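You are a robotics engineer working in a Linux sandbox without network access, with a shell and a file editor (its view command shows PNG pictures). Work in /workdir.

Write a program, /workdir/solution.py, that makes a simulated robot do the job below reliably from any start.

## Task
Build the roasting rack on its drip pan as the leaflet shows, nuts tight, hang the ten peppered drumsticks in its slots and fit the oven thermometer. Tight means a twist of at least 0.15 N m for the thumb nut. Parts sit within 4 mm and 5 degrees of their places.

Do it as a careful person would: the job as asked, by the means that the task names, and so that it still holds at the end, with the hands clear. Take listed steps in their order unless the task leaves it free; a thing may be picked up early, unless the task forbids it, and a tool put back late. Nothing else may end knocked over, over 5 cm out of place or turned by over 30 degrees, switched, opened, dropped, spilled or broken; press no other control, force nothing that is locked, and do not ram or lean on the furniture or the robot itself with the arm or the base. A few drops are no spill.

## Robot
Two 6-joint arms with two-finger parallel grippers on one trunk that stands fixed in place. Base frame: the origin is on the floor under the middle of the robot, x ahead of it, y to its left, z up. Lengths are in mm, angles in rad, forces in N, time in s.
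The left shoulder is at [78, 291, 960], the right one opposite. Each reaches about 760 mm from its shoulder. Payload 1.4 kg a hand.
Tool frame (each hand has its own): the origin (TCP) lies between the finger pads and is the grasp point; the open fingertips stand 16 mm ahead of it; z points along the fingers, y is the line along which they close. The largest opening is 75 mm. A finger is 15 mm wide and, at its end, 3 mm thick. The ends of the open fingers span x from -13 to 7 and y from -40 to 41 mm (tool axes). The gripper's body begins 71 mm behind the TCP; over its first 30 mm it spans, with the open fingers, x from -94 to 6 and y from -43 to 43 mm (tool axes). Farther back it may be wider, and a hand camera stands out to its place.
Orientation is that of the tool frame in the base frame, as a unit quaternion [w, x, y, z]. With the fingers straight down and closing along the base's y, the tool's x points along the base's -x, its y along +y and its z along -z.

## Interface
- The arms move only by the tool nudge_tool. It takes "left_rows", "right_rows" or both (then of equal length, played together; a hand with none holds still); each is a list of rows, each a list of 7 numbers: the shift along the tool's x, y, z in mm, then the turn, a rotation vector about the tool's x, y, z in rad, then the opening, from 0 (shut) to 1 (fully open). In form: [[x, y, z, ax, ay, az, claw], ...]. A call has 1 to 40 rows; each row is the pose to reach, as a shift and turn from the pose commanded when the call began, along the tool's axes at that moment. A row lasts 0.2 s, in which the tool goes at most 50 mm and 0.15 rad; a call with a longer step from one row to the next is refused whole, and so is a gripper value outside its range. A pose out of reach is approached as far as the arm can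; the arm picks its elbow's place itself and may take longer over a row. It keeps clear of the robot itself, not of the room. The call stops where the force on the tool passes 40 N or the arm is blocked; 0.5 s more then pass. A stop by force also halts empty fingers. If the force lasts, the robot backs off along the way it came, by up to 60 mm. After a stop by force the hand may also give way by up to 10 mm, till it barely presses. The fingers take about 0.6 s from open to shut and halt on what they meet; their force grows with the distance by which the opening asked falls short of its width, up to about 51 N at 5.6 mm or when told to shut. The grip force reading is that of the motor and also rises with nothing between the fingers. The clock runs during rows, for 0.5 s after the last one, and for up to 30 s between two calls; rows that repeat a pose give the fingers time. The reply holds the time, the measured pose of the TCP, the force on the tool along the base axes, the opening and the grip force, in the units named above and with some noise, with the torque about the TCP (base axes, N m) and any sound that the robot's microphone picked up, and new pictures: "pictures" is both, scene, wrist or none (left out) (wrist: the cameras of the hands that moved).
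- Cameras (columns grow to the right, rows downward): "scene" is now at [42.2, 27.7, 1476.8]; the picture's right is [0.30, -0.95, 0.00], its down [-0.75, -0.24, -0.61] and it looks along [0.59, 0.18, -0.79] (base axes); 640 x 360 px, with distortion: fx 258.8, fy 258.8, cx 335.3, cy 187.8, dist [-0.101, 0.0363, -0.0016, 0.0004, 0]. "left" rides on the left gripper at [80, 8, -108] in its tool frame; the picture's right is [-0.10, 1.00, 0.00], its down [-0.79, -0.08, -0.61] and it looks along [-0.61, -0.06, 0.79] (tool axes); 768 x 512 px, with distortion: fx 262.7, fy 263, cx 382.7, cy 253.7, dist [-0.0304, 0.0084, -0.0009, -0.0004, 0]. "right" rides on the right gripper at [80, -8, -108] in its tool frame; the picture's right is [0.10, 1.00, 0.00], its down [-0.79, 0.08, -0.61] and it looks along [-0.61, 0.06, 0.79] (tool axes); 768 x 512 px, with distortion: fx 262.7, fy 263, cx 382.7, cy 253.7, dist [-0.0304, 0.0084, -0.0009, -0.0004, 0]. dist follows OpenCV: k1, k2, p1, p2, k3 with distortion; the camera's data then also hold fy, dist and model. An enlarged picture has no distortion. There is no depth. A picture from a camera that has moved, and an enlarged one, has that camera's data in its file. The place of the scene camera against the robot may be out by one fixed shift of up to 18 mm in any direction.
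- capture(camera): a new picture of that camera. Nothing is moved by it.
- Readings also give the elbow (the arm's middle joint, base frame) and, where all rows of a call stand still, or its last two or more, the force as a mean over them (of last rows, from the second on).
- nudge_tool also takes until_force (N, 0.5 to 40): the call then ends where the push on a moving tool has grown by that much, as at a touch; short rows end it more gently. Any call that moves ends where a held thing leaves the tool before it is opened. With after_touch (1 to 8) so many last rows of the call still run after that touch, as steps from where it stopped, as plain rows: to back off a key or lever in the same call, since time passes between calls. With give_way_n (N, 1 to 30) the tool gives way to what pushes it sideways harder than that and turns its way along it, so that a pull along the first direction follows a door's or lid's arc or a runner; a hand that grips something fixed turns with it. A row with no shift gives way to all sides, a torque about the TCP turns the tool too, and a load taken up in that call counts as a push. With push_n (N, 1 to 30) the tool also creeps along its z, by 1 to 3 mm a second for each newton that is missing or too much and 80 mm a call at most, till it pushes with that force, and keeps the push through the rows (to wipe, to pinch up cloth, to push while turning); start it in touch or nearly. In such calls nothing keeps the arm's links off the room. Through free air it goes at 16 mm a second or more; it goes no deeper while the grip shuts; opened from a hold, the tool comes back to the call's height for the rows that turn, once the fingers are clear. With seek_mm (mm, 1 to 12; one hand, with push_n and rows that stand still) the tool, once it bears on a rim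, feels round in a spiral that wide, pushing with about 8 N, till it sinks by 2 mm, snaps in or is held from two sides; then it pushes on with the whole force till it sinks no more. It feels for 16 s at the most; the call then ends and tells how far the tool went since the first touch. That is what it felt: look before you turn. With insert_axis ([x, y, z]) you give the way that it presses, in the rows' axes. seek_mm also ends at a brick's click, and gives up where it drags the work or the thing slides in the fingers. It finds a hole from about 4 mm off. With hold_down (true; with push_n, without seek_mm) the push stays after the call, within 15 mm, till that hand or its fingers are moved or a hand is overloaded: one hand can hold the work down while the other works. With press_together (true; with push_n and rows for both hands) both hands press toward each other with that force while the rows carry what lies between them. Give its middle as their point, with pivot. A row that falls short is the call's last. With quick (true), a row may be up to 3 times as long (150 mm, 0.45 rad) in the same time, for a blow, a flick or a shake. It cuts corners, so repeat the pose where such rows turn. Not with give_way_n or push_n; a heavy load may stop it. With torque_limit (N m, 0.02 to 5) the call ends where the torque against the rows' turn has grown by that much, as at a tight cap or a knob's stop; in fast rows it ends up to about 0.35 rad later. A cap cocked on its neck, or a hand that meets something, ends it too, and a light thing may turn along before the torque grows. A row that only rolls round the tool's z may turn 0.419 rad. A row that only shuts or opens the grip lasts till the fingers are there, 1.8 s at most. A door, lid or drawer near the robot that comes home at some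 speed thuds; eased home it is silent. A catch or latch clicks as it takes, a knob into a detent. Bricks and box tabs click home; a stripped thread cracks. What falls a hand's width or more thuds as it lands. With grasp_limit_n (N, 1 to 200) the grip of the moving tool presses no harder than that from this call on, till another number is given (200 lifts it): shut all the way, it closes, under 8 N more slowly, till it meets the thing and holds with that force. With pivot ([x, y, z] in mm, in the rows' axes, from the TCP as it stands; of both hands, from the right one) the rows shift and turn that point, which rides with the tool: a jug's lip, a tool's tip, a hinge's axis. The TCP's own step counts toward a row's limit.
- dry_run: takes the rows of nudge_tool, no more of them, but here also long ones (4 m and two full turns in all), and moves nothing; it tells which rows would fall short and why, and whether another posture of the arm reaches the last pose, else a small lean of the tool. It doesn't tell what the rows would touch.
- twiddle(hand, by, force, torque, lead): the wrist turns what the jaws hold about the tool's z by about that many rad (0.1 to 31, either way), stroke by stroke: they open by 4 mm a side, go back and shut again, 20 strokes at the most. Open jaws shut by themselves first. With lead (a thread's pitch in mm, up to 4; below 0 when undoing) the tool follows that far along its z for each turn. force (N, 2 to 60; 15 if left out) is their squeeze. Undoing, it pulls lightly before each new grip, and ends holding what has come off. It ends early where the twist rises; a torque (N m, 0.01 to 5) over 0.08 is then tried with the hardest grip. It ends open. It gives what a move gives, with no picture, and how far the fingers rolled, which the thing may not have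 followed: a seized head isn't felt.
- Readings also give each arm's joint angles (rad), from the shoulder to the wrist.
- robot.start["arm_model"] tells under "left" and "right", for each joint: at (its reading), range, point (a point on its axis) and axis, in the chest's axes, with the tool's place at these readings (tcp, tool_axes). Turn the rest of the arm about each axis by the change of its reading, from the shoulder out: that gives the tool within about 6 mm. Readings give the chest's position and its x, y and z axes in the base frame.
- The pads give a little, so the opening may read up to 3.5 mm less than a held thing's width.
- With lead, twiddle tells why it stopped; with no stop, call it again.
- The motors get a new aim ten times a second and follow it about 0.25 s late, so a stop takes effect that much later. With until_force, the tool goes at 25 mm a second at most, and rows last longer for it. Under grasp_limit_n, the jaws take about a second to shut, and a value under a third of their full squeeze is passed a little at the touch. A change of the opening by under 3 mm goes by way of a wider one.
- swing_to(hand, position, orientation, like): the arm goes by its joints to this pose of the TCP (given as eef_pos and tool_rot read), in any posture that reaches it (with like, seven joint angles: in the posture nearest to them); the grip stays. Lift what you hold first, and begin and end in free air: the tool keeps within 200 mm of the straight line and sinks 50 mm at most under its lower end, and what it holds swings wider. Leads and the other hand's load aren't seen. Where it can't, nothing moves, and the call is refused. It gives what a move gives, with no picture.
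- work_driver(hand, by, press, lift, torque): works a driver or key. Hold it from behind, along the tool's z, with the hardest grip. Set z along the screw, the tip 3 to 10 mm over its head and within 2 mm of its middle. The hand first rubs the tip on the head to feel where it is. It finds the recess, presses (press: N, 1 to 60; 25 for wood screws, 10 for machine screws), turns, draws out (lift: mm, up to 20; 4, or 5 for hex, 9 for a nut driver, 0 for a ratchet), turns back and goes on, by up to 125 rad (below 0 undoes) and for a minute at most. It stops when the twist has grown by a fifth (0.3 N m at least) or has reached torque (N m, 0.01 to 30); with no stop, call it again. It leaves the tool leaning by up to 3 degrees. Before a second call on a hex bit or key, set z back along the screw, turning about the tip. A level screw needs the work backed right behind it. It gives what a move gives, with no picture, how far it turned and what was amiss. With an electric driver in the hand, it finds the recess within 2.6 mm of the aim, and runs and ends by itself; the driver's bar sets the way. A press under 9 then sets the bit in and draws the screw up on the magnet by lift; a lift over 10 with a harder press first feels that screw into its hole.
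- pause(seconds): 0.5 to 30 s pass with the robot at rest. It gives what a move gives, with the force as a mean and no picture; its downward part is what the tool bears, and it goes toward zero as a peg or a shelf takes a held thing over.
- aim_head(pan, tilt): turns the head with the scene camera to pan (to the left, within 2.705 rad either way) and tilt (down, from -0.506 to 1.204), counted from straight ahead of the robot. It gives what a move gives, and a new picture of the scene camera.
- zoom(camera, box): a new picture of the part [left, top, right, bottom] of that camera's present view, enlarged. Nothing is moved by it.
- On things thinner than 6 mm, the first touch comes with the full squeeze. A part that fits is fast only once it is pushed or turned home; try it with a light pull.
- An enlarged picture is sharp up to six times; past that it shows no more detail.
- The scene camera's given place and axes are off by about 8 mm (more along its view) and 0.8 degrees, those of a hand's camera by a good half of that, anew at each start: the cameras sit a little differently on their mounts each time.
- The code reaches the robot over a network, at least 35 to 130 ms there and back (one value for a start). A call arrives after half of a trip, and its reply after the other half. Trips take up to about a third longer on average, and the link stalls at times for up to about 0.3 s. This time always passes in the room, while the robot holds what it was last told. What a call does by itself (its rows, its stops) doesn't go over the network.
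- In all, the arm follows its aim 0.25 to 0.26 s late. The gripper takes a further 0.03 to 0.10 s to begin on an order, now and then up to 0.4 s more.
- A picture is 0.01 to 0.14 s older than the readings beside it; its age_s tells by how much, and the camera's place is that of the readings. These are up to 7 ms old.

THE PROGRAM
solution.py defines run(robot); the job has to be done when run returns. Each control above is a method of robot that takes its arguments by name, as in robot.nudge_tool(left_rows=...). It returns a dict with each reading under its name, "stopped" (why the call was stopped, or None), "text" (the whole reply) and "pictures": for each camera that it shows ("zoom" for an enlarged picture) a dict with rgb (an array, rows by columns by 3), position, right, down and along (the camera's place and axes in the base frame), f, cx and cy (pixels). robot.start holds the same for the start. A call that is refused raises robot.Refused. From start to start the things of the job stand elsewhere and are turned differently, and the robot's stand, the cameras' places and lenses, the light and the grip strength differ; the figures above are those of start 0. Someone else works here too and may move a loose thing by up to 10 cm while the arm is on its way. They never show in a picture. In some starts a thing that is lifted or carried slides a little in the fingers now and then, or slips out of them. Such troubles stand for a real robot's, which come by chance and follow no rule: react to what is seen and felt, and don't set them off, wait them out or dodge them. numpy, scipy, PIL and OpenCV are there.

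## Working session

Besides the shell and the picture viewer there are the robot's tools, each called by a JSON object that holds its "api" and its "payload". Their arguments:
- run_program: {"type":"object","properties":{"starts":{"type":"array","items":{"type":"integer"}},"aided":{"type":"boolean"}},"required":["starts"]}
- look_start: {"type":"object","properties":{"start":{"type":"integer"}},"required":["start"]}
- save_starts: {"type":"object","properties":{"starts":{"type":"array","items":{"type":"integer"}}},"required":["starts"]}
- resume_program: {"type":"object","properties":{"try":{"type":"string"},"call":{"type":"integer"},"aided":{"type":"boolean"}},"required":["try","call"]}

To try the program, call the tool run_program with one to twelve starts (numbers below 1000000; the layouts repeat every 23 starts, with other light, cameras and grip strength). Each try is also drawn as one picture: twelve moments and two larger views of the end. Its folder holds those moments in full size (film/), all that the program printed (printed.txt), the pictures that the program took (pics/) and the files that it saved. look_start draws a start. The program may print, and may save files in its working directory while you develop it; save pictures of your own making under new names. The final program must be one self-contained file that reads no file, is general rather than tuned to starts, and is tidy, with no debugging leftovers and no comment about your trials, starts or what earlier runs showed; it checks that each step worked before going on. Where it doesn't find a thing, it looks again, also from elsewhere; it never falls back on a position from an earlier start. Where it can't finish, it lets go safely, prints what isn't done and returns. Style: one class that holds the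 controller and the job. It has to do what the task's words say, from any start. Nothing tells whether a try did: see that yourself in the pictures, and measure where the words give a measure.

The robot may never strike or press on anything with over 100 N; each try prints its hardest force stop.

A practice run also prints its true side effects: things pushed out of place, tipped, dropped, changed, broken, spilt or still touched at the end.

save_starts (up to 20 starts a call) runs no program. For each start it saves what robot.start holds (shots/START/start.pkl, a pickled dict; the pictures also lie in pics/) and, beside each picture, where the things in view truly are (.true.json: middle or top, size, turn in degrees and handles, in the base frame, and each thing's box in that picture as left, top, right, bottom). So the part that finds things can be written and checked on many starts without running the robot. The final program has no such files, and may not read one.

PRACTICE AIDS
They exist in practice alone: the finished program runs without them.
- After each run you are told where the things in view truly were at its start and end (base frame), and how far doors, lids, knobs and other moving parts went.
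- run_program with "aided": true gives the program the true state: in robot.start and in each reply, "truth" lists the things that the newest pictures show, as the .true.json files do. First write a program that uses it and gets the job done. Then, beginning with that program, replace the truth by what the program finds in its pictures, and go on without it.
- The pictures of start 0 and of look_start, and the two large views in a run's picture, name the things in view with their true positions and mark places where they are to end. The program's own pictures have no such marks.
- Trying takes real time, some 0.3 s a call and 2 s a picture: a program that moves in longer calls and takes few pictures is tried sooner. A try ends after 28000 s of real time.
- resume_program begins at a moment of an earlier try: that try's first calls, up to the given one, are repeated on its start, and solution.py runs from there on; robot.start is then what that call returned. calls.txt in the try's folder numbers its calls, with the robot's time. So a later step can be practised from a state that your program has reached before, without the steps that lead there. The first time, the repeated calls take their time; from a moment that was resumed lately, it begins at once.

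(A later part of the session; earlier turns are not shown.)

```bash
cd /workdir/src; cat c_parts.py d_arm.py
```

```text
# The parts. Each has its z axis along its length, pointing up once it is fitted.

def leg_edges(eye, step):
    corners = np.array([[1, 1], [-1, 1], [-1, -1], [1, -1]]) * LEG_HALF
    edges = [line_edges((*corner, 0), (*corner, LEG_LENGTH), int(30 / step) + 2) for corner in corners
             if ((eye[:2] - corner) * corner > 0).any()]
    for z, shows in ((0, eye[2] < 0), (LEG_LENGTH, eye[2] > LEG_LENGTH)):
        end = rectangle_edges((0, 0, z), (LEG_HALF, LEG_HALF), step)
        edges.append(end[faces(eye, end) | shows])
    tip = LEG_LENGTH + STUD_LENGTH
    stud = turned_edges(((LEG_LENGTH + 2, 2.9), (tip, 2.9)), eye, step, ((tip, 2.9),))
    return np.vstack(edges + [stud])


def turned_edges(profile, eye, step, rings):
    """What shows from the eye of a turned shape: the outline of its (height, radius) profile, and these rings."""
    heights, radii = np.array(profile, float).T
    edges = [np.zeros((0, 6))] + [ring_edges((0, 0, z), radius, int(6 * radius / step) + 4) for z, radius in rings]
    for (low, inner), (high, outer) in zip(profile, profile[1:]):
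        cosine = (inner + (eye[2] - low) * (outer - inner) / max(high - low, 1e-3)) / max(np.hypot(*eye[:2]), 1e-3)
        if high - low > 1 and abs(cosine) < 1:
            for angle in np.arctan2(eye[1], eye[0]) + np.array([-1, 1]) * np.arccos(cosine):
                outward = np.array([np.cos(angle), np.sin(angle), 0])
                edges.append(line_edges(inner * outward + low * UP, outer * outward + high * UP, int((high - low) / step) + 1))
    edges = np.vstack(edges)
    sight = eye - edges[:, :3]
    passed = edges[:, None, :3] + (sight / np.linalg.norm(sight, axis=1)[:, None])[:, None] * np.geomspace(1.5, 110, 22)[:, None]
    width = np.interp(passed[..., 2], heights, radii, left=0, right=0)
    hidden = (np.hypot(passed[..., 0], passed[..., 1]) < width - 0.3) & (passed[..., 2] < heights[-1] - 0.1)
    return edges[~hidden.any(1)]


def turned(profile, rings, flatness=1.0):
    """The outline function of a turned shape, which may be flattened along its x axis."""
    sizes = np.array([flatness, 1, 1])
    return lambda eye, step: turned_edges(profile, eye / sizes, step, rings) * np.tile(sizes, 2)


def plate_edges(eye, step):
    outline = plate_outline(3 * step)
    boss = turned_edges(((0, BOSS_RADIUS), (BOSS_HEIGHT, BOSS_RADIUS)), eye, step, ((BOSS_HEIGHT, BOSS_RADIUS),))
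    return np.vstack([outline[~faces(eye, outline)], boss] + [ring_edges((*corner, 0), 4, 10) for corner in CORNERS])


def socket_edges(eye, step):
    return np.vstack([rectangle_edges((0, 0, 0), (half, half), step) for half in (10.5, 6.6)])


def best_guess(random, sight, tips, misses):
    """The change of a part's place that is most likely to let its tips in, after they were stopped at these offsets.

    The place is least sure along the line of sight."""
    if not misses:
        return np.zeros(6)
    along = unit(sight * [1, 1, 0])
    spread = np.array([np.r_[1.0 * along, 0, 0, 0], np.r_[0.65 * np.cross(UP, along), 0, 0, 0], [0, 0, 0, 0, 0, 0.003]])
    changes = random.normal(size=(1500, 3)) * random.choice([1, 1, 2.2], (1500, 1)) @ spread
    offsets = changes[:, None, :2] + changes[:, None, 5:] * np.cross(UP, tips)[:, :2]

    def chances(tried):
        return 0.85 * np.exp(-np.linalg.norm(offsets - tried[:, None], axis=-1).max(-1) ** 4)

    return changes[np.argmax(chances(offsets[:300]) @ np.prod(1 - chances(np.array(misses)), 0))]


def golden(colour):
    return colour[..., 2] < 0.42 * colour[..., 1]


def grey(colour):
    return (colour[..., 1] > 0.85 * colour[..., 0]) & (colour[..., 2] > 0.85 * colour[..., 1])


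def pale(colour):
    bright = colour[..., 1] > 0.6 * np.percentile(colour[..., 1], 99)
    return bright & (colour[..., 1] > 0.75 * colour[..., 0]) & (colour[..., 2] > 0.73 * colour[..., 1])


def red(colour):
    return (colour[..., 1] < 0.75 * colour[..., 0]) & (colour[..., 2] > 0.8 * colour[..., 1])


def holds_on(solids, grips, spins=(0,)):
    """Ways to hold a part, as tool poses in its frame, in runs of leans from 0 to 350 degrees.

    A grip is: which solid, the height on the axis, the width there, how far ahead of the TCP it lies, a cost,
    and the degrees by which the jaws are tilted toward the part's axis, if they are."""
    rows, about, lean = grid(np.arange(len(grips)), np.array(spins) * DEG, np.arange(0, 360, 10) * DEG)
    solid, height, width, depth, cost, tilt = np.array([(*grip, 0)[:6] for grip in grips], float)[rows].T
    tools = frame(height[:, None] * UP, spin(0, tilt * DEG) @ pointing(about, lean)) @ frame(-depth[:, None] * UP)
    for k, tool in enumerate(tools):
        balls = gripper_balls("left", width[k] + 3)
        others = [box(frame((0, 0, z)), half, radius) for j, (z, half, radius) in enumerate(solids) if j != solid[k]]
        own = [box(frame((0, 0, z)), half, radius) for z, half, radius in solids]
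        centres = placed(tool, balls[:, :3])
        gaps = np.where(balls[:, 2] < -60, distances(centres, own) - 4, distances(centres, others)) - balls[:, 3]
        cost[k] += np.inf if gaps.min() < 2 else 0
    return Record(tools=tools, heights=height, widths=width, costs=cost)


def planned(part, hold, tool, end, place, final):
    """A move: a part is taken at a tool pose and brought, at another, to a place. The holds of both hands are counted through."""
    holds = part.kind.holds
    hand, hold = divmod(hold, len(holds.costs))
    return Record(part=part, hand=HANDS[hand], height=holds.heights[hold], width=holds.widths[hold],
                  tool=tool, end=end, place=place, final=final)


def kind_of(name, solids, grips=((0, 0, 0, 0, 0),), spins=(0,), **traits):
    usual = dict(count=1, alike=24, landmark=0, squeeze=200, lift=40, play=0.04, depth=16, hover=16, tolerance=4)
    return Record(name=name, solids=solids, holds=holds_on(solids, grips, spins), **{**usual, **traits})


# outline: its edges as seen from a place. solids: swollen boxes (height of the middle, half sizes, swelling).
# tint: a colour that makes up the share 'tinted' within reach of the height 'middle' on its axis; busy: the reach
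# within which it shows edges. rests: the tilts, in degrees, at which it can lie, with the height of that middle and
# the headings that look different; wobble: how far off such a tilt it may be. alike: into how many like sectors a
# turn about its axis falls. landmark: one in how many of its edges helps to place a camera while it is loose.
# squeeze and lift: the force and the height with which it is picked up; play: how far it may turn in the fingers.
# depth: how far it slips into its place; mouth: the edges of what it slips into or over; hover: the gap from which
# it is lined up. doubt: the spread of its pose once it is in its place; tolerance: how far off that it may be seen.
LEG = kind_of("leg", count=4, outline=leg_edges, solids=((75, (6, 6, 75), 0.5), (156, (0, 0, 7), 2)),
              tint=grey, middle=148, reach=6, tinted=0.2, busy=5, landmark=1,
              rests=((0, 148, range(0, 90, 15)), (90, 6, range(0, 360, 5))), wobble=0.008, alike=4,
              grips=((0, 115, 12, 6, 0), (0, 100, 12, 11, 0.5)), weight=0.15, lift=72,
              depth=SOCKET_TOP - PAN_FLOOR, mouth=socket_edges, hover=38, doubt=(1.5, 1.5, 2, 0.008, 0.008, 0.02), tolerance=7)
PLATE = kind_of("plate", outline=plate_edges, solids=((-1.5, (156, 68, 0), 2), (12, (0, 0, 4), 12)),
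                tint=grey, middle=0, reach=60, tinted=0.75, busy=8, landmark=1,
                rests=((0, 14, range(0, 180, 3)),), wobble=0.008, alike=2,
                grips=((1, 16, 24, 6, 0),), spins=range(0, 180, 45), weight=0.8, doubt=(0.7, 0.7, 2, 0.012, 0.012, 0.005))
NUT = kind_of("nut", count=4, solids=((7.5, (4, 4, 0), 8),),
              outline=turned(((0, 7), (5, 7), (5, 11.7), (14, 11.7), (15, 11)), ((0, 3.2), (0, 7), (5.5, 11.7), (15, 11), (15, 3.2))),
              tint=golden, middle=10, reach=10, tinted=0.06, busy=8,
              rests=((0, 10, [0]), (90, 12, range(0, 360, 20)), (180, 5, [0]), (43, 12, range(0, 360, 20))), wobble=0.04,
              grips=((0, 10, 24, 9, 0), (0, 10, 24, 11.5, 1.2), (0, 10, 24, 14, 3), (0, 7.5, 15, 9, 4, 90), (0, 7.5, 15, 9, 4, -90)),
              weight=0.03, depth=6.7, mouth=turned(((-13, 2.85), (-1, 2.85), (0, 2.2)), ((-13, 4), (0, 2.2))),
              doubt=(1.0, 1.0, 1.5, 0.003, 0.003, 0.01))
DRUMSTICK = kind_of("drumstick", count=10,
                    outline=turned(((-114, 8), (-108, 16.7), (-98, 21.4), (-86, 23.4), (-74, 22.2), (-62, 18.7), (-48, 14), (-34, 9.5),
                                    (-22, 7.4), (-8, 6.9), (-1, 7), (0, 11), (3.5, 14.2), (11.7, 14.2), (16, 10.5)),
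                                   ((-114, 8), (0, 11), (16, 10.5)), 0.855),
                    solids=((8, (4, 4, 0), 9), (-20, (0, 0, 16), 7), (-55, (0, 0, 5), 15), (-86, (0, 0, 5), 22)),
                    tint=pale, middle=-80, reach=12, tinted=0.5, busy=16, landmark=5,
                    rests=((93, 18.5, range(0, 360, 6)),), wobble=0.02,
                    grips=((0, KNUCKLE, 28, 8, 0),), weight=0.1, squeeze=4.5, lift=6, play=0.12,
                    doubt=(2.5, 2.5, 0.4, 0.012, 0.012, 0.25), tolerance=2.8)
THERMOMETER = kind_of("thermometer", solids=((33, (0, 0, 31), 2.5), (73, (13, 13, 0), 7)),
                      outline=turned(((0, 0.5), (4, 2), (66, 2), (68, 22), (80, 22)), ((68, 22), (80, 22))),
                      tint=grey, middle=73, reach=22, tinted=0.05, busy=14,
                      rests=((72, 23, range(0, 360, 8)), (90, 22, range(0, 360, 8)), (180, 7, [0]), (63, 28, range(0, 360, 8)),
                             (160, 13, range(0, 360, 30))), wobble=0.05,
                      grips=((1, 74, 44, 6, 0), (1, 74, 44, 12, 0.8), (0, 55, 4, 12, 2), (0, 45, 4, 9, 0.5), (0, 25, 4, 9, 1),
                             (0, 8, 4, 11, 3), (0, 8, 4, 11, 6, 20), (0, 8, 4, 11, 6, -20)),
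                      weight=0.04, lift=80,
                      depth=STEM_LENGTH, mouth=turned(((-BOSS_HEIGHT, BOSS_RADIUS), (0, BOSS_RADIUS)), ((0, BOSS_RADIUS), (0, 2.6))),
                      hover=14, doubt=(0.8, 0.8, 2.5, 0.02, 0.02, 0.01))
POST = kind_of("post", outline=turned(((0, 12), (70, 12)), ((70, 12), (70, 3.5))), solids=((32, (3, 3, 28), 10),),
               tint=red, middle=68, reach=8, tinted=0.3, busy=8, landmark=3, rests=((0, 68, [0]),), wobble=0.005)

# The leaflet's steps: each part with its place on the pan.
STEPS = ([(LEG, (*corner, PAN_FLOOR)) for corner in CORNERS] + [(PLATE, (0, 0, PLATE_TOP))]
         + [(NUT, (*corner, PLATE_TOP)) for corner in CORNERS]
         + [(DRUMSTICK, (x, y, PLATE_TOP)) for y in (SLOT_SEAT, -SLOT_SEAT) for x in SLOTS]
         + [(THERMOMETER, (0, 0, PLATE_TOP + BOSS_HEIGHT - STEM_LENGTH))])


def resting_spread(kind):
    return np.diag([3.5, 3.5, 1.0, kind.wobble, kind.wobble, 0.07]) ** 2


def part_edges(kind, pose, eye, step):
    return edges_at(pose, kind.outline(placed(inverse(pose), [eye])[0], step))


def part_boxes(kind, pose):
    return [box(pose @ frame((0, 0, z)), half, radius) for z, half, radius in kind.solids]


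def part_balls(kind, pose):
    balls = []
    for z, half, radius in kind.solids:
        slim = max(half[:2]) < 8
        spans = [np.zeros(1) if slim and axis < 2 else np.linspace(-size, size, int(np.ceil(size / (6 if slim else 14))) + 1)
                 for axis, size in enumerate(half)]
        centres = placed(pose, np.array(grid(*spans)).T + z * UP)
        balls.append(np.c_[centres, np.full(len(centres), radius + slim * 1.2 * half[0])])
    return np.vstack(balls)


def surroundings(kind, pose, margin):
    """Points that enclose a part, with a margin."""
    balls = part_balls(kind, pose)
    return (balls[:, None, :3] + np.vstack([np.eye(3), -np.eye(3)]) * (balls[:, None, 3:] + margin)).reshape(-1, 3)


def knuckle_of(poses):
    return poses[..., :3, 3] + KNUCKLE * poses[..., :3, 2]


def hanging(knuckles, across):
    """The poses of drumsticks that swing down from their knuckles about these axes."""
    forward = unit(np.cross(across, UP))
    axes = np.stack([forward, across, np.cross(forward, across)], -1)
    return frame(knuckles - KNUCKLE * axes[..., 2], axes)


def knuckle_holds(knuckles, headings, leans):
    return frame(knuckles, pointing(headings, leans)) @ frame((0, 0, -8))


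def nut_holds(nut, headings, lean):
    """Tool poses round an upright nut, at which the fingertips stay just above its underside."""
    return frame(nut[:3, 3] + (5 + 7 * np.cos(lean) + 8 * np.sin(lean)) * UP, pointing(headings, lean)) @ frame((2, 0, -9))


def middle_of(kind, poses):
    return poses[..., :3, 3] + kind.middle * poses[..., :3, 2]


def posed(kind, middles, axes):
    return frame(middles - kind.middle * axes[..., 2], axes)


def moved_about_middle(kind, pose, change):
    return posed(kind, middle_of(kind, pose) + change[..., :3], turn(change[..., 3:]) @ pose[..., :3, :3])


def pose_scores(view, field, kind, poses, step=5):
    """How well the part, at each of these poses, explains edges in the view."""
    eyes = ((view.pose[:3, 3] - poses[:, :3, 3])[:, None] @ poses[:, :3, :3])[:, 0]
    sectors = np.round(5 * eyes / np.linalg.norm(eyes, axis=1)[:, None]) @ [1, 16, 256]
    scores = np.zeros(len(poses))
    for sector in np.unique(sectors):
        group = sectors == sector
        scores[group] = edge_scores(view, field, edges_at(poses[group], kind.outline(eyes[group].mean(0), step)))
    return scores


def fit_part(views, kind, pose, spread, boxes=(), reaches=(5, 3, 2)):
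    """Fits a part's pose, of which the spread is given about its middle, to its edges in the views."""
    outlines = {}
    for view in views:
        edges = kind.outline(placed(inverse(pose), [view.pose[:3, 3]])[0], 2.5)
        outlines[id(view)] = edges[in_sight(view.pose[:3, 3], placed(pose, edges[:, :3]), boxes)]
    fit = fit_edges(views, lambda change, view: edges_at(moved_about_middle(kind, pose, change), outlines[id(view)]), spread, reaches)
    fit.pose = moved_about_middle(kind, pose, fit.values)
    return fit


def apart(kind, poses, scores, gap, most):
    """The best poses, no two of which are alike."""
    ends = np.hstack([middle_of(kind, poses), 30 * poses[:, :3, 2]])
    chosen, scores = [], scores.copy()
    while len(chosen) < most and scores.max(initial=-1) > 0:
        chosen.append(np.argmax(scores))
        scores[np.linalg.norm(ends - ends[chosen[-1]], axis=1) < gap] = -1
    return poses[chosen]


def search(view, kind, spots, rests, random, most):
    """Parts that rest in these ways at any of these spots on the ground, as fits, the best first."""
    if not len(spots):
        return []
    scale = view.focal / np.median(np.linalg.norm(spots - view.pose[:3, 3], axis=1))
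    field, shown = edge_field(view.soft, max(1, 0.9 * scale)), view.mask == 0
    tinted = cv2.GaussianBlur((kind.tint(view.soft + 4) & shown).astype(np.float32), (0, 0), kind.reach * scale / 2)
    busy = cv2.GaussianBlur(np.linalg.norm(field, axis=2) * shown, (0, 0), kind.busy * scale)
< truncated lines 269-332 >
...     self.obstacles = {}
        self.parts = []
        self.vain_spots = []
        self.arms = {hand: Record(errors=ERROR_PRIOR[0].copy(), covariance=np.diag(ERROR_PRIOR[1] ** 2),
                                  opening=FULL_OPENING, direction=np.zeros(6), trim=np.zeros((2, 6)), seen_at=None,
                                  in_step=True, part=None, hold=None, grip_width=None, source=None, lifted=None) for hand in HANDS}
        self.note(robot.start)
        for hand, arm in self.arms.items():
            arm.command = arm.read
            arm.mount = inverse(arm.read) @ camera_pose(robot.start["pictures"][hand])

    # The arms' readings, and where the arms truly are

    def call(self, control, **arguments):
        return self.note(getattr(self.robot, control)(**arguments))

    def note(self, reply):
        for hand, arm in self.arms.items():
            if hand + "_eef_pos" in reply:
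                axes = Rotation.from_quat(np.roll(reply[hand + "_tool_rot"], -1)).as_matrix()
                arm.read = frame(reply[hand + "_eef_pos"], axes)
                arm.width = reply[hand + "_gripper_width"]
                arm.force, arm.torque = np.array(reply[hand + "_ft_force"]), np.array(reply[hand + "_wrist_torque"])
        return reply

    def load(self, hand):
        part = self.arms[hand].part
        return 0.0 if part is None else part.kind.weight

    def held(self, hand, tools=None):
        """The held part's pose, now or at these tool poses."""
        arm = self.arms[hand]
        tools = self.tool(hand) if tools is None else tools
        return hanging(knuckle_of(tools @ arm.hold), tools[..., :3, 1]) if arm.part.kind is DRUMSTICK else tools @ arm.hold

    def motor_joints(self, hand):
        return joints_for(shifted(self.arms[hand].read, -SHOULDER[hand]))

    def lead(self, hand):
        """How far each joint's command is ahead of the joint."""
        return joints_for(shifted(self.arms[hand].command, -SHOULDER[hand])) - self.motor_joints(hand)

    def joint_errors(self, hand, joints, lead, errors=None):
        errors = self.arms[hand].errors if errors is None else errors
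        offset, sag, slack, lag, passing = errors[:30].reshape(5, 6)
        torques = gravity_torques(joints, self.load(hand))
        return offset + passing + sag * torques + slack * np.tanh(torques / 0.1) + lag * np.tanh(lead / 0.003)

    def joints(self, hand, errors=None):
        joints = self.motor_joints(hand)
        return joints + self.joint_errors(hand, joints, self.lead(hand), errors)

    def shoulder(self, hand, errors=None):
        errors = self.arms[hand].errors if errors is None else errors
        return inverse(self.site) @ frame(SHOULDER[hand] + errors[SHOULDER_SHIFT])

    def tool(self, hand, errors=None):
        return self.shoulder(hand, errors) @ link_frames(self.joints(hand, errors))[-1]

    def camera(self, hand, errors=None):
        errors = self.arms[hand].errors if errors is None else errors
        return self.tool(hand, errors) @ nudged(self.arms[hand].mount, errors[MOUNT])

    def solve(self, hand, poses):
        return joints_for(inverse(self.shoulder(hand)) @ poses)

    def margin(self, hand, joints):
        return np.minimum(joint_margin(joints), joint_margin(joints - self.arms[hand].errors[:6]))

    # Planning

    def boxes(self, skip=()):
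        """The things around, without the fixtures of these names and without these parts."""
        boxes = [each for name, group in self.obstacles.items() if name not in skip for each in group]
        for part in self.parts:
            if part.pose is not None and not any(part is other for other in skip):
                boxes += part_boxes(part.kind, part.pose)
        return boxes

    def clearance(self, hand, joints, boxes, opening, graded=False):
        """For each set of joint angles: the least gap between the boxes and the arm with its load.

        Graded, the load is left out, and a gap counts for less the farther it is from the fingertips."""
        frames, part = self.shoulder(hand) @ np.array(link_frames(joints)), self.arms[hand].part
        groups = [(frames[link], balls) for link, balls in ARM_BALLS + ((6, gripper_balls(hand, opening)),)]
        if part is not None and not graded:
            groups.append((self.held(hand, frames[6]), part_balls(part.kind, np.eye(4))))
        centres = np.concatenate([placed(poses, balls[:, :3]) for poses, balls in groups], -2)
        gaps = distances(centres, boxes) - np.concatenate([balls[:, 3] for _, balls in groups])
        if graded:
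            gaps /= 1 + np.minimum(np.linalg.norm(centres - placed(frames[6], [(0, 0, 12)]), axis=-1), 200) / 70
        return gaps.min(-1)

    def strain(self, hand, ways, boxes, opening, least=2.0):
        """How tight each way, a stack of tool poses, is for the arm; infinite where it cannot be taken."""
        joints = self.solve(hand, ways)
        margin = self.margin(hand, joints).min(-1)
        room = np.where(margin > 0.07, 8.0, -1)
        for k in range(ways.shape[1]):
            left = np.flatnonzero(room > least)
            for some in np.array_split(left, len(left) // 500 + 1) if len(left) else ():
                room[some] = np.minimum(room[some], self.clearance(hand, joints[some, k], boxes, opening, graded=True))
        awkward = 0.25 * np.abs(joints[:, 0, 4:]).sum(1) + 2 * np.exp(-np.maximum(margin, 0) / 0.12)
        return np.where(room > least, 6 / np.maximum(room, 0.5) + awkward, np.inf)

    def route(self, hand, goal):
        """Corner points, as joint angles, of a free way to the goal."""
        lever = np.array([450, 450, 400, 250, 170, 110])
        ends = np.array([self.joints(hand), goal])
        around = self.boxes(), max(self.arms[hand].opening, self.arms[hand].width)
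        tightness = self.clearance(hand, ends, *around) - 1.5

        def free(joints):
            away = np.linalg.norm((joints[:, None] - ends) * lever, axis=2)
            return self.clearance(hand, joints, *around) > np.minimum(16, (tightness + 0.06 * away).min(1))

        def passable(a, b):
            return free(np.linspace(a, b, int(np.linalg.norm((b - a) * lever) / 18) + 3)).all()

        if passable(*ends):
            return ends
        scatter = self.random.normal(size=(400, 6)) * self.random.choice([40, 80, 160], (400, 1)) / lever
        nodes = ends[0] + (ends[1] - ends[0]) * np.clip(self.random.uniform(-0.4, 1.4, (400, 1)), 0, 1) + scatter
        tools = link_frames(np.linspace(*ends, 5))[-1]
        lifts = np.array([(back, up) for back in (0, 50) for up in (25, 50, 90, 130, 170, 220)])
        lifted = shifted(tools[:, None], lifts[:, 1:] * UP - lifts[:, :1] * tools[:, None, :3, 2])
        nodes = np.vstack([joints_for(lifted.reshape(-1, 4, 4)), nodes])
        nodes = nodes[self.margin(hand, nodes) > 0.07]
        nodes = np.vstack([ends, nodes[free(nodes)]])
        lengths = np.linalg.norm((nodes[:, None] - nodes) * lever, axis=2) + 40
        checked = set()
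        for _ in range(400):
            previous = dijkstra(lengths, indices=1, return_predecessors=True)[1]
            way = [0]
            while way[-1] > 1 or len(way) == 1:
                way.append(previous[way[-1]])
            if way[-1] != 1:
                break
            for a, b in zip(way, way[1:]):
                if (a, b) not in checked and not passable(nodes[a], nodes[b]):
                    lengths[a, b] = lengths[b, a] = np.inf
                    break
                checked.add((a, b))
            else:
                return nodes[way]
        raise Trouble("no free way for the %s arm" % hand)

    # Moving

    def send(self, hand, commands, **options):
        """Plays commanded tool poses, given in the base frame."""
        arm = self.arms[hand]
        limit = np.array([48, 0.145]) * (3 if options.get("quick") else 1)
        poses = [arm.command]
        for pose in commands:
            step = np.linalg.norm(difference(pose, poses[-1]).reshape(2, 3), axis=1)
            poses.extend(between(poses[-1], pose, int((step / limit).max()) + 1))
        poses, reply = np.array(poses[1:]), None
        while len(poses):
            relative = inverse(arm.command) @ poses[:40]
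            turns = turn_of(relative[:, :3, :3])
            count = np.argmax(np.r_[np.linalg.norm(turns, axis=1) > 2.8, True])
            rows = np.c_[relative[:, :3, 3], turns, np.full(len(turns), arm.opening / FULL_OPENING)][:count]
            reply = self.call("nudge_tool", **{hand + "_rows": rows.tolist()}, **options)
            arm.command, poses = poses[count - 1], poses[count:]
            if reply["stopped"] or "short" in reply["text"]:
                arm.command, arm.in_step = arm.read, False
                break
        return reply

    def follow(self, hand, path, learn=0.3, opening=None, onward=False, press=0.0, **options):
        """Goes along true joint angles, leading each joint by its friction and its errors, and learns a share of its miss.

        An opening is set first. Onward, a joint is only turned round where the path itself turns it.
        The tool presses down with the given force on what it meets along the path."""
        arm, load = self.arms[hand], self.load(hand)
        if np.isnan(path).any():
            raise Trouble("a way leaves the %s arm's reach" % hand)
        if not arm.in_step:
            self.get_in_step(hand)
        start = last = path[0] if onward else self.joints(hand)
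        directions = []
        for joints in path:
            moving = np.abs(joints - last) > 4e-4
            arm.direction, last = np.where(moving, np.sign(joints - last), arm.direction), np.where(moving, joints, last)
            directions.append(arm.direction)
        directions = np.array(directions)
        motors = path - self.joint_errors(hand, path - arm.errors[:6], directions)
        motors += directions * friction_play(gravity_torques(motors, load)) + load_lead(motors, load - press / 9.81)
        motors += np.where(directions > 0, arm.trim[1], arm.trim[0])
        commands = list(shifted(link_frames(motors)[-1], SHOULDER[hand]))
        if opening not in (None, arm.opening):
            arm.opening, commands = opening, [arm.command] + commands
        reply = self.send(hand, commands, **options)
        if reply["stopped"]:
            raise Trouble("the %s arm was stopped: %s" % (hand, reply["stopped"]))
        if learn and arm.in_step:
            miss = np.clip(path[-1] - self.joints(hand), -0.02, 0.02) * (np.abs(path - start).max(0) > 4e-4)
            arm.trim[(arm.direction > 0).astype(int), np.arange(6)] += learn * miss
            arm.trim = np.clip(arm.trim, -0.03, 0.03)

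    def get_in_step(self, hand):
        """After a stop the commanded pose is unknown; this sets it anew."""
        arm = self.arms[hand]
        joints, sign = self.motor_joints(hand), MIRROR[hand]
        like = [sign * joints[0], joints[1], 0, joints[2], joints[3], sign * joints[4] + np.pi / 2, sign * joints[5]]
        pose = arm.read
        try:
            self.call("swing_to", hand=hand, position=pose[:3, 3].tolist(), like=[float(v) for v in like],
                      orientation=np.roll(Rotation.from_matrix(pose[:3, :3]).as_quat(), 1).tolist())
            arm.command, arm.in_step = pose, True
        except self.robot.Refused:
            arm.in_step = False

    def travel(self, hand, goal, pace=1.0):
        """Takes the tool to a pose, or the arm to joint angles, through free air."""
        goal = goal if goal.ndim == 1 else self.solve(hand, goal)
        if self.margin(hand, goal) < 0.02:
            raise Trouble("a pose is out of the %s arm's reach" % hand)
        corners, path = self.route(hand, goal), []
        for a, b in zip(corners, corners[1:]):
            tools = link_frames(np.linspace(a, b, 9))[-1]
            steps = np.array([np.linalg.norm(difference(*pair).reshape(2, 3), axis=1) for pair in zip(tools, tools[1:])])
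            count = int(8 * (steps / [44, 0.13]).max() / pace) + 1
            shares = np.r_[0.4, np.arange(1, count) + 0.2, count, count + 0.4] / (count + 0.4)
            path.extend(a + (b - a) * shares[:, None])
        self.follow(hand, np.array(path + path[-1:]))

    def glide(self, hand, goal):
        """Goes along a straight line if that is free, which keeps the jaws level."""
        joints = self.solve(hand, between(self.tool(hand), goal, 16))
        if self.margin(hand, joints).min() > 0.03 and self.clearance(hand, joints, self.boxes(), self.arms[hand].width).min() > 2:
            self.slide(hand, goal, step=24)
        else:
            self.travel(hand, goal, pace=0.6)

    def slide(self, hand, goal, step=12.0, learn=0.3):
        """Takes the tool along a straight line."""
        start = self.tool(hand)
        length, angle = np.linalg.norm(difference(goal, start).reshape(2, 3), axis=1)
        path = self.solve(hand, between(start, goal, int(max(length, angle * 300) / step) + 1))
        if self.margin(hand, path)[-1] < 0:
            raise Trouble("a line leaves the %s arm's reach" % hand)
        self.follow(hand, np.vstack([path[0] + 0.7 * (self.joints(hand) - path[0]), path]), learn)

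    def settle(self, hand, goal, tolerance, tips=((0, 0, 10),), tries=3, height=1.0):
        """Creeps down to a pose, each joint from one side only, until these points of the tool are where the goal has them."""
        end, above = self.solve(hand, shifted(goal, np.array([[0], [5]]) * UP))
        sides = np.where(np.abs(above - end) < 1e-5, -self.arms[hand].direction, np.sign(above - end))
        path = end + sides * np.maximum(np.abs(above - end), 0.007) * np.r_[1, np.linspace(1, 0, 9)][:, None]
        for _ in range(tries):
            self.follow(hand, path, learn=0.7)
            if np.linalg.norm((placed(goal, tips) - placed(self.tool(hand), tips)) * [1, 1, height], axis=1).max() < tolerance:
                break

    def plumb(self, hand, tool, start, end, step=2.5):
        """Goes straight down or up from one height over a tool pose to another."""
        heights = np.linspace(start, end, int(abs(end - start) / step) + 2)
        self.follow(hand, self.solve(hand, shifted(tool, heights[:, None] * UP)), learn=0, onward=True)

    def set_jaws(self, hand, opening, force=None):
        """Opens the jaws to a width, or shuts them with a force; returns the width that they reach."""
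        arm = self.arms[hand]
        arm.opening = float(np.clip(opening, 0, FULL_OPENING))
        self.send(hand, [arm.command], **({} if force is None else {"grasp_limit_n": force}))
        return arm.width

    def park(self, but=None):
        """Takes the arms out of the way, but for one."""
        for hand in HANDS:
            resting = np.array([-MIRROR[hand] * 1.1, -0.1, 1.55, 1.1, 0, 0])
            if hand != but and np.abs(self.joints(hand) - resting).max() > 0.15:
                self.travel(hand, resting)
```

```bash
cd /workdir/src; sed -n 262,320p c_parts.py; echo ------; sed -n 1,16p d_arm.py
```

```text
    """Parts that rest in these ways at any of these spots on the ground, as fits, the best first."""
    if not len(spots):
        return []
    scale = view.focal / np.median(np.linalg.norm(spots - view.pose[:3, 3], axis=1))
    field, shown = edge_field(view.soft, max(1, 0.9 * scale)), view.mask == 0
    tinted = cv2.GaussianBlur((kind.tint(view.soft + 4) & shown).astype(np.float32), (0, 0), kind.reach * scale / 2)
    busy = cv2.GaussianBlur(np.linalg.norm(field, axis=2) * shown, (0, 0), kind.busy * scale)
    likely = ((tinted > kind.tinted) & (busy > 0.03 + 0.5 / kind.busy)).astype(np.uint8)
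    poses = []
    for tilt, height, headings in rests:
        pixels = project(view, spots + height * UP)
        middles = spots[(sample(likely, pixels) > 0) & in_view(view, pixels)] + height * UP
        poses += [posed(kind, middles, spin(2, heading * DEG) @ spin(1, tilt * DEG)) for heading in headings]
    poses = np.concatenate(poses)
    if not len(poses):
        return []
    poses = apart(kind, poses, pose_scores(view, edge_field(view.soft, 2 * scale), kind, poses, 9), 14, 6 * most + 24)
    for size in (1, 0.5):
        tried = moved_about_middle(kind, poses[:, None], size * random.normal(size=(len(poses), 40, 6)) * [2, 2, 0, 0, 0, 0.05])
        scores = pose_scores(view, field, kind, tried.reshape(-1, 4, 4)).reshape(-1, 40)
        poses = tried[np.arange(len(poses)), scores.argmax(1)]
    fits = [fit_part([view], kind, pose, resting_spread(kind), (), (3, 2, 2)) for pose in apart(kind, poses, scores.max(1), 10, 2 * most + 6)]
    for fit in fits:
        fit.score = pose_scores(view, field, kind, fit.pose[None], 2.5)[0]
    return sorted(fits, key=lambda fit: -fit.score)


def refit(view, kind, pose, spread, boxes, random):
    """Fits a part that should be near a pose, also if it is some way off."""
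    fit = fit_part([view], kind, pose, spread, boxes)
    for stages in (((2, 3), (0.8, 2), (0.4, 1.2)), ((5, 5), (2, 3), (0.8, 2), (0.4, 1.2))):
        if fit.share < 0.85:
            changes = np.zeros((1, 6))
            for size, blur in stages:
                changes = changes[random.integers(len(changes), size=800)] + size * random.multivariate_normal(np.zeros(6), spread, 800)
                scores = pose_scores(view, edge_field(view.soft, blur * view.scale), kind, moved_about_middle(kind, pose, changes))
                changes = changes[np.argsort(-scores)[:20]]
            second = fit_part([view], kind, moved_about_middle(kind, pose, changes[0]), 2 * spread, boxes, (4, 3, 2))
            fit = second if second.share > fit.share + 0.07 else fit
    return fit


def find_leaflet(view):
    """The pose of the leaflet, a grey card that leans back on the yellow wood behind the mat."""
    x, y, yaw = grid(np.arange(195, 300, 4), np.arange(-120, 121, 4), np.arange(-21, 22, 1.5) * DEG)
    poses = frame(np.c_[x, y, np.full(len(x), TABLE_TOP + 2)], spin(2, yaw) @ spin(1, -60 * DEG))
    field = edge_field(np.log(view.soft + 10) @ np.float32([[150], [0], [-150]]), 1.5)
    return poses[np.argmax(edge_scores(view, field, edges_at(poses, rectangle_edges((148, 0, 0), (148, 210), 30))))]


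def finger_boxes(opening):
    """The fingers, in the tool frame."""
    return [block((back, side * (opening / 2 + 1) - (side < 0) * thick, low), (7, side * (opening / 2 + 1) + (side > 0) * thick, high))
            for side in (-1, 1) for low, high, back, thick in ((0, 15, -12, 3), (-15, 0, -25, 6), (-40, -15, -45, 12))]


RACK = corners_of((-170, -95, PAN_FLOOR), (170, 95, PLATE_TOP + 20))
UNSEEN = ("ground", "pan", "leaflet", "robot", "unexplored")
FIXTURES = UNSEEN + ("holders", "sockets")
------

class Trouble(Exception):
    """A step that did not work."""


class RackBuilder:
    def __init__(self, robot):
        self.robot, self.troubles = robot, (Trouble, robot.Refused)
        self.random = np.random.default_rng(1)
        self.site = self.table = self.leaflet = self.pan = self.head_error = np.eye(4)
        self.gains = {camera: np.ones(3) for camera in HANDS + ("scene",)}
        self.obstacles = {}
        self.parts = []
        self.vain_spots = []
        self.arms = {hand: Record(errors=ERROR_PRIOR[0].copy(), covariance=np.diag(ERROR_PRIOR[1] ** 2),
                                  opening=FULL_OPENING, direction=np.zeros(6), trim=np.zeros((2, 6)), seen_at=None,
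```

```bash
cd /workdir/src; cat e_look.py
```

```text
    # Looking

    def landmarks(self, eye, loose=True):
        """The edges of the kit that show from this place, with or without those of the loose parts."""
        mat = rectangle_edges((0, 0, MAT_TOP), MAT_HALF, 14, 18)
        mat[faces(eye, mat), 2] = TABLE_TOP + 2
        rim = rectangle_edges((0, 0, PAN_RIM), PAN_HALF, 10, 12)
        sockets = [rectangle_edges((*corner, SOCKET_TOP), (10.5, 10.5), 5) for corner in CORNERS]
        fixed = np.vstack([mat[np.abs(mat[:, 1]) > 100], edges_at(self.pan, np.vstack([rim[~faces(eye, rim)]] + sockets))])
        edges = [fixed[in_sight(eye, fixed[:, :3], self.boxes(skip=UNSEEN))]]
        for part in self.parts:
            if part.pose is not None and part.kind.landmark and (loose or part.fitted):
                outline = part_edges(part.kind, part.pose, eye, 4)[::part.kind.landmark]
                edges.append(outline[in_sight(eye, outline[:, :3], self.boxes(skip=UNSEEN + (part,)))])
        return np.vstack(edges)

    def covered(self, camera, view):
        """The view, with what the robot and its load hide of it masked out."""
        for hand, arm in self.arms.items():
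            frames = self.shoulder(hand) @ np.array(link_frames(self.joints(hand)))
            groups = ARM_BALLS + ((1, balls_along((0, 0, 0), (0, 0, 264), 45, 7)), (6, gripper_balls(hand, arm.width)))
            if camera == hand:
                groups = ((6, gripper_balls(hand, arm.width)[:-7]),)
                if arm.part is not None:
                    groups += ((6, part_balls(arm.part.kind, inverse(frames[6]) @ self.held(hand))),)
            for link, balls in groups if camera in (hand, "scene") else ():
                cover(view.mask, view, placed(frames[link], balls[:, :3]), balls[:, 3] + 4)
        return view

    def picture(self, hand):
        picture = self.call("capture", camera=hand)["pictures"][hand]
        self.arms[hand].read = camera_pose(picture) @ inverse(self.arms[hand].mount)
        return self.covered(hand, make_view(picture, self.camera(hand), self.gains[hand]))

    def balance(self, camera, views):
        """Takes the colour cast out of a camera's pictures, by the colour of the mat."""
        border = rectangle_edges((0, 0, MAT_TOP), np.subtract(MAT_HALF, 10), 6, 10)[:, :3]
        border = border[np.abs(border[:, 1]) > 110]
        colours = np.vstack([sample(view.soft, project(view, border))[in_view(view, project(view, border))] for view in views]) + 1
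        self.gains[camera] = self.gains[camera] * np.clip(MAT_COLOUR / np.median(colours / colours[:, 1:2], 0), 0.8, 1.25)

    def zoomed(self, camera, view, middle, half):
        size = np.array(view.image.shape[1::-1], float)
        middle = np.clip(middle, half, size - half)
        window = [int(v) for v in np.r_[middle - half, middle + half]]
        picture = self.call("zoom", camera=camera, box=window)["pictures"]["zoom"]
        return self.covered(camera, make_view(picture, view.pose, self.gains[camera]))

    def enlarged(self, camera, view, points, most=5.0):
        """An enlarged picture of these points, from a camera that has not moved since the view."""
        size = np.array(view.image.shape[1::-1], float)
        pixels = project(view, np.asarray(points, float))
        half = size / 2 * np.clip((np.ptp(pixels, axis=0) / size).max(), 1 / most, 0.9)
        return self.zoomed(camera, view, (pixels.min(0) + pixels.max(0)) / 2, half)

    def panorama(self, points):
        """A sharp picture of these points from the head, joined from enlarged ones."""
        view, times = self.survey(points), 3.6
        size = np.array(view.image.shape[1::-1], float)
        pixels = project(view, np.asarray(points, float))
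        low, high = np.maximum(pixels.min(0), 0), np.minimum(pixels.max(0), size)
        counts = np.ceil((high - low) * times / size * 1.05)
        focal, centre = view.focal * times, (view.centre - low) * times
        image = cv2.warpAffine(view.image, np.c_[times * np.eye(2), -low * times], tuple(int(v) for v in (high - low) * times))
        for tile in np.array(grid(*map(np.arange, counts))).T:
            part = self.zoomed("scene", view, low + (high - low) * (tile + 0.5) / counts, size / 2 / times)
            ratio = focal / part.focal
            cv2.warpAffine(part.image, np.c_[ratio * np.eye(2), centre - ratio * part.centre], image.shape[1::-1], image,
                           cv2.INTER_LINEAR, cv2.BORDER_TRANSPARENT)
        picture = {"rgb": image, "f": focal, "cx": centre[0], "cy": centre[1]}
        return self.covered("scene", make_view(picture, view.pose, self.gains["scene"]))

    def learn_errors(self, hand, slopes, fit):
        """Takes over a fit of some quantities that depend on the arm's errors by these slopes."""
        arm = self.arms[hand]
        expected = slopes @ arm.covariance @ slopes.T
        gain = arm.covariance @ slopes.T @ np.linalg.inv(expected)
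        arm.errors = arm.errors + gain @ fit.values
        arm.covariance = arm.covariance - gain @ (expected - fit.covariance) @ gain.T

    def rough_matches(self, view, edges, spread):
        """A few changes of a camera's pose that put the edges about where the red of the mat ends."""
        best, edges = np.zeros((1, 6)), edges[::len(edges) // 200 + 1]
        for share, blur in ((1.2, 9), (0.45, 5), (0.2, 3), (0.1, 2)):
            changes = best[self.random.integers(len(best), size=4000)]
            changes = changes + share * self.random.multivariate_normal(np.zeros(6), spread, 4000)
            poses = frame(view.pose[:3, 3] + changes[:, :3], turn(changes[:, 3:]) @ view.pose[:3, :3])
            scores = edge_scores(view, edge_field(redness(view), blur), edges_at(view.pose @ inverse(poses), edges))
            best = changes[np.argsort(-scores)[:40]]
        return best[:12:3]

    def look(self, hand):
        """A picture from a hand, matched to the kit; the match corrects the model of the arm."""
        arm = self.arms[hand]
        view = self.picture(hand)
        joints = self.motor_joints(hand)
        if arm.seen_at is not None:
            kept = np.ones(len(arm.errors))
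            kept[PASSING] = np.exp(-0.05 - 2 * np.abs(joints - arm.seen_at).max())
            arm.errors = arm.errors * kept
            arm.covariance = arm.covariance * np.outer(kept, kept) + np.diag((1 - kept ** 2) * ERROR_PRIOR[1] ** 2)
        arm.seen_at = joints
        pose = view.pose = self.camera(hand)
        slopes = np.array([difference(self.camera(hand, arm.errors + 1e-4 * probe), pose) / 1e-4
                           for probe in np.eye(len(arm.errors))]).T
        spread = slopes @ arm.covariance @ slopes.T
        doubt = np.sqrt(np.trace(spread[3:, 3:]) + np.trace(spread[:3, :3]) / 250 ** 2)
        edges = thinned(view, self.landmarks(pose[:3, 3]))

        def attempt(covariance, start, reaches):
            return fit_edges([view], lambda change, _: edges_at(pose @ inverse(nudged(pose, change)), edges),
                             slopes @ covariance @ slopes.T, reaches, start)

        fit = attempt(arm.covariance, None, (5, 3, 2))
        if doubt > 1.0 * DEG:
            fits = [attempt(arm.covariance, start, (7, 5, 3, 2, 2)) for start in self.rough_matches(view, edges, spread)]
            fit = max([fit] + fits, key=lambda each: each.hits)
        elif fit.share < 0.72:
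            wider = arm.covariance.copy()
            wider[PASSING, PASSING] += np.diag(3 * ERROR_PRIOR[1, PASSING]) ** 2
            second = attempt(wider, None, (12, 8, 5, 3, 2))
            if second.hits > max(45, 1.15 * fit.hits) and second.share > 0.55:
                fit, arm.covariance = second, wider
        view.matched = fit.hits >= 35 and fit.share > 0.5
        if "unexplored" not in self.obstacles and (not view.matched or fit.share < 0.58 or np.linalg.norm(fit.values[:3]) > 8):
            self.track_site()
        if view.matched:
            self.learn_errors(hand, slopes, fit)
            view.pose = self.camera(hand)
        return view

    def sight_site(self):
        """Finds the mat and the pan with the head camera. Gives their pose in the site frame so far, and the view from there."""
        for pan, tilt in ((0, 1.0), (0.25, 0.95), (-0.25, 0.95)):
            picture = self.call("aim_head", pan=pan, tilt=tilt)["pictures"]["scene"]
            view = self.covered("scene", make_view(picture, inverse(self.site) @ camera_pose(picture), self.gains["scene"]))
            edges, mat = self.landmarks(view.pose[:3, 3], loose=False), np.eye(4)
            for shift, angle, counts, blur in ((12, 3 * DEG, (14, 22, 5), 4), (4, DEG, (3, 3, 3), 2.5)):
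                x, y, yaw = grid(*(np.arange(-count, count + 1) for count in counts))
                poses = mat @ frame(shift * np.c_[x, y, 0 * x], spin(2, angle * yaw))
                mat = poses[np.argmax(edge_scores(view, edge_field(redness(view), blur), edges_at(poses, edges[::2])))]
            edges = self.landmarks(placed(inverse(mat), [view.pose[:3, 3]])[0], loose=False)
            level = mat @ frame((0, 0, MAT_TOP))
            fit = fit_edges([view], lambda change, _: edges_at(nudged(level, change) @ frame((0, 0, -MAT_TOP)), edges),
                            [20, 20, 12, 0.7 * DEG, 0.7 * DEG, 3 * DEG], (8, 5, 3, 2, 2))
            if fit.share > 0.5:
                mat = nudged(mat, fit.values * [1, 1, 0, 0, 0, 1])
                view.error = frame((0, 0, MAT_TOP)) @ inverse(nudged(level, fit.values)) @ mat
                view.pose = view.error @ inverse(mat) @ view.pose
                return mat, view
        raise Trouble("the mat with the pan is not in sight")

    def track_site(self):
        """Makes sure that the mat lies where it did; if it has been moved, the site frame follows it."""
        mat, view = self.sight_site()
        if np.linalg.norm(difference(mat, np.eye(4)) * [1, 1, 1, 0, 0, 300]) < 12:
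            return
        self.site, self.table, self.head_error = self.site @ mat, inverse(mat) @ self.table, view.error
        self.place_room()
        for part in self.parts:
            if part.pose is not None and (np.abs(middle_of(part.kind, part.pose)[:2]) > MAT_HALF).any():
                part.pose = inverse(mat) @ part.pose
        for arm in self.arms.values():
            arm.covariance[SHOULDER_SHIFT, SHOULDER_SHIFT] += np.diag([4, 4, 0]) ** 2
            arm.covariance[0, 0] += (0.4 * DEG) ** 2
        raise Trouble("the mat has been moved")

    def place_room(self):
        """Records the obstacles that do not move with the mat."""
        chest = frame(np.mean([self.shoulder(hand)[:3, 3] for hand in HANDS], 0), self.site[:3, :3].T)
        self.obstacles.update(robot=robot_boxes(chest), leaflet=[block((-8, -216, -160), (305, 216, 8), self.table @ self.leaflet)],
                              ground=[block((-240, -620, 600), (600, 620, TABLE_TOP - BRUSH), self.table),
                                      block((*np.negative(MAT_HALF), 700), (*MAT_HALF, MAT_TOP - BRUSH))])

    def face(self, points):
        """Turns the head to some points, and gives its view."""
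        way = placed(self.site, [np.mean(points, 0)])[0] - HEAD
        picture = self.call("aim_head", pan=float(np.arctan2(way[1], way[0])),
                            tilt=float(min(1.2, np.arctan2(-way[2], np.hypot(*way[:2])))))["pictures"]["scene"]
        return self.covered("scene", make_view(picture, self.head_error @ inverse(self.site) @ camera_pose(picture), self.gains["scene"]))

    def survey(self, points):
        """The head's view of some points, matched to the kit; the match also tells whether the pan has been pushed."""
        views = [self.face(points)]
        pose = views[0].pose
        views.append(self.enlarged("scene", views[0], points))
        landmarks = self.landmarks(pose[:3, 3])
        shown = {id(view): thinned(view, landmarks) for view in views}

        def pushed(change):
            return frame((*change[6:8], 0), spin(2, change[8]))

        def shape(change, view):
            edges = shown[id(view)]
            on_pan = (np.abs(edges[:, :2] - self.pan[:2, 3]) < np.add(PAN_HALF, 15)).all(1)
            return edges_at(pose @ inverse(nudged(pose, change)), np.where(on_pan[:, None], edges_at(pushed(change), edges), edges))

        fit = fit_edges(views, shape, [3, 3, 3, 0.3 * DEG, 0.3 * DEG, 0.3 * DEG, 2, 2, 0.7 * DEG], (5, 3, 2, 2))
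        if fit.hits >= 40:
            views[0].pose = nudged(pose, fit.values)
            self.head_error = views[0].pose @ inverse(pose) @ self.head_error
            if np.linalg.norm(fit.values[6:] * [1, 1, 150]) > 1.8:
                self.move_pan(pushed(fit.values))
        return views[0]

    def move_pan(self, motion):
        """Records that the pan, with all that is fitted on it, has been pushed by this motion."""
        self.pan = motion @ self.pan
        for part in self.parts:
            if part.fitted:
                part.pose = motion @ part.pose
        (x, y), low = PAN_HALF, TABLE_TOP
        self.obstacles["pan"] = ([block((-x, -y, low), (x, y, PAN_FLOOR), self.pan)]
                                 + [block((-x, side - 2, low), (x, side + 2, PAN_RIM), self.pan) for side in (2 - y, y - 2)]
                                 + [block((end - 2, -y, low), (end + 2, y, PAN_RIM), self.pan) for end in (2 - x, x - 2)])
        self.obstacles["sockets"] = [block((*corner - 10.5, low), (*corner + 10.5, SOCKET_TOP), self.pan) for corner in CORNERS]

    def calibrate(self, hand):
        """Shows the kit to a hand's camera from several postures, then finds the fingers in its pictures."""
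        arm, inward = self.arms[hand], MIRROR[hand]
        way = -self.shoulder(hand)[:2, 3]
        self.set_jaws(hand, FULL_OPENING)
        for attempt in range(3):
            arm.errors, arm.covariance, views = ERROR_PRIOR[0].copy(), np.diag(ERROR_PRIOR[1] ** 2), []
            for aside, out, height, lean, roll, tilt in np.roll(VIEWPOINTS, attempt, 0):
                heading = np.arctan2(way[1], way[0]) - inward * aside * DEG
                origin = self.shoulder(hand)[:3, 3] * [1, 1, 0] + (out * np.cos(heading), out * np.sin(heading), height)
                pose = frame(origin, pointing(heading, lean * DEG) @ spin(0, inward * tilt * DEG) @ spin(2, -inward * roll * DEG))
                if self.strain(hand, pose[None, None], self.boxes(), FULL_OPENING, least=5)[0] < np.inf:
                    self.travel(hand, pose)
                    views.append(self.look(hand))
            if sum(view.matched for view in views) >= max(4, len(views) - 1) and self.find_fingers(hand, views):
                self.balance(hand, views)
                return
        raise Trouble("the %s hand's camera could not be matched to the kit" % hand)

    def find_fingers(self, hand, views):
        arm = self.arms[hand]
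        mount, edges = nudged(arm.mount, arm.errors[MOUNT]), finger_edges(arm.width)
        views = [Record(**{**vars(view), "pose": mount, "mask": None}) for view in views]
        shifts = np.array(grid(*[np.arange(-9, 9.1, 1.2)] * 3)).T
        start = shifts[np.argmax(sum(edge_scores(view, edge_field(view.soft, 1.5), edges_at(frame(-shifts), edges)) for view in views))]
        fit = fit_edges(views, lambda change, _: edges_at(mount @ inverse(nudged(mount, change)), edges),
                        arm.covariance[MOUNT, MOUNT], (3, 2, 2), np.r_[start, 0, 0, 0])
        if fit.share > 0.5:
            self.learn_errors(hand, np.eye(len(arm.errors))[MOUNT], fit)
        return fit.share > 0.5
```

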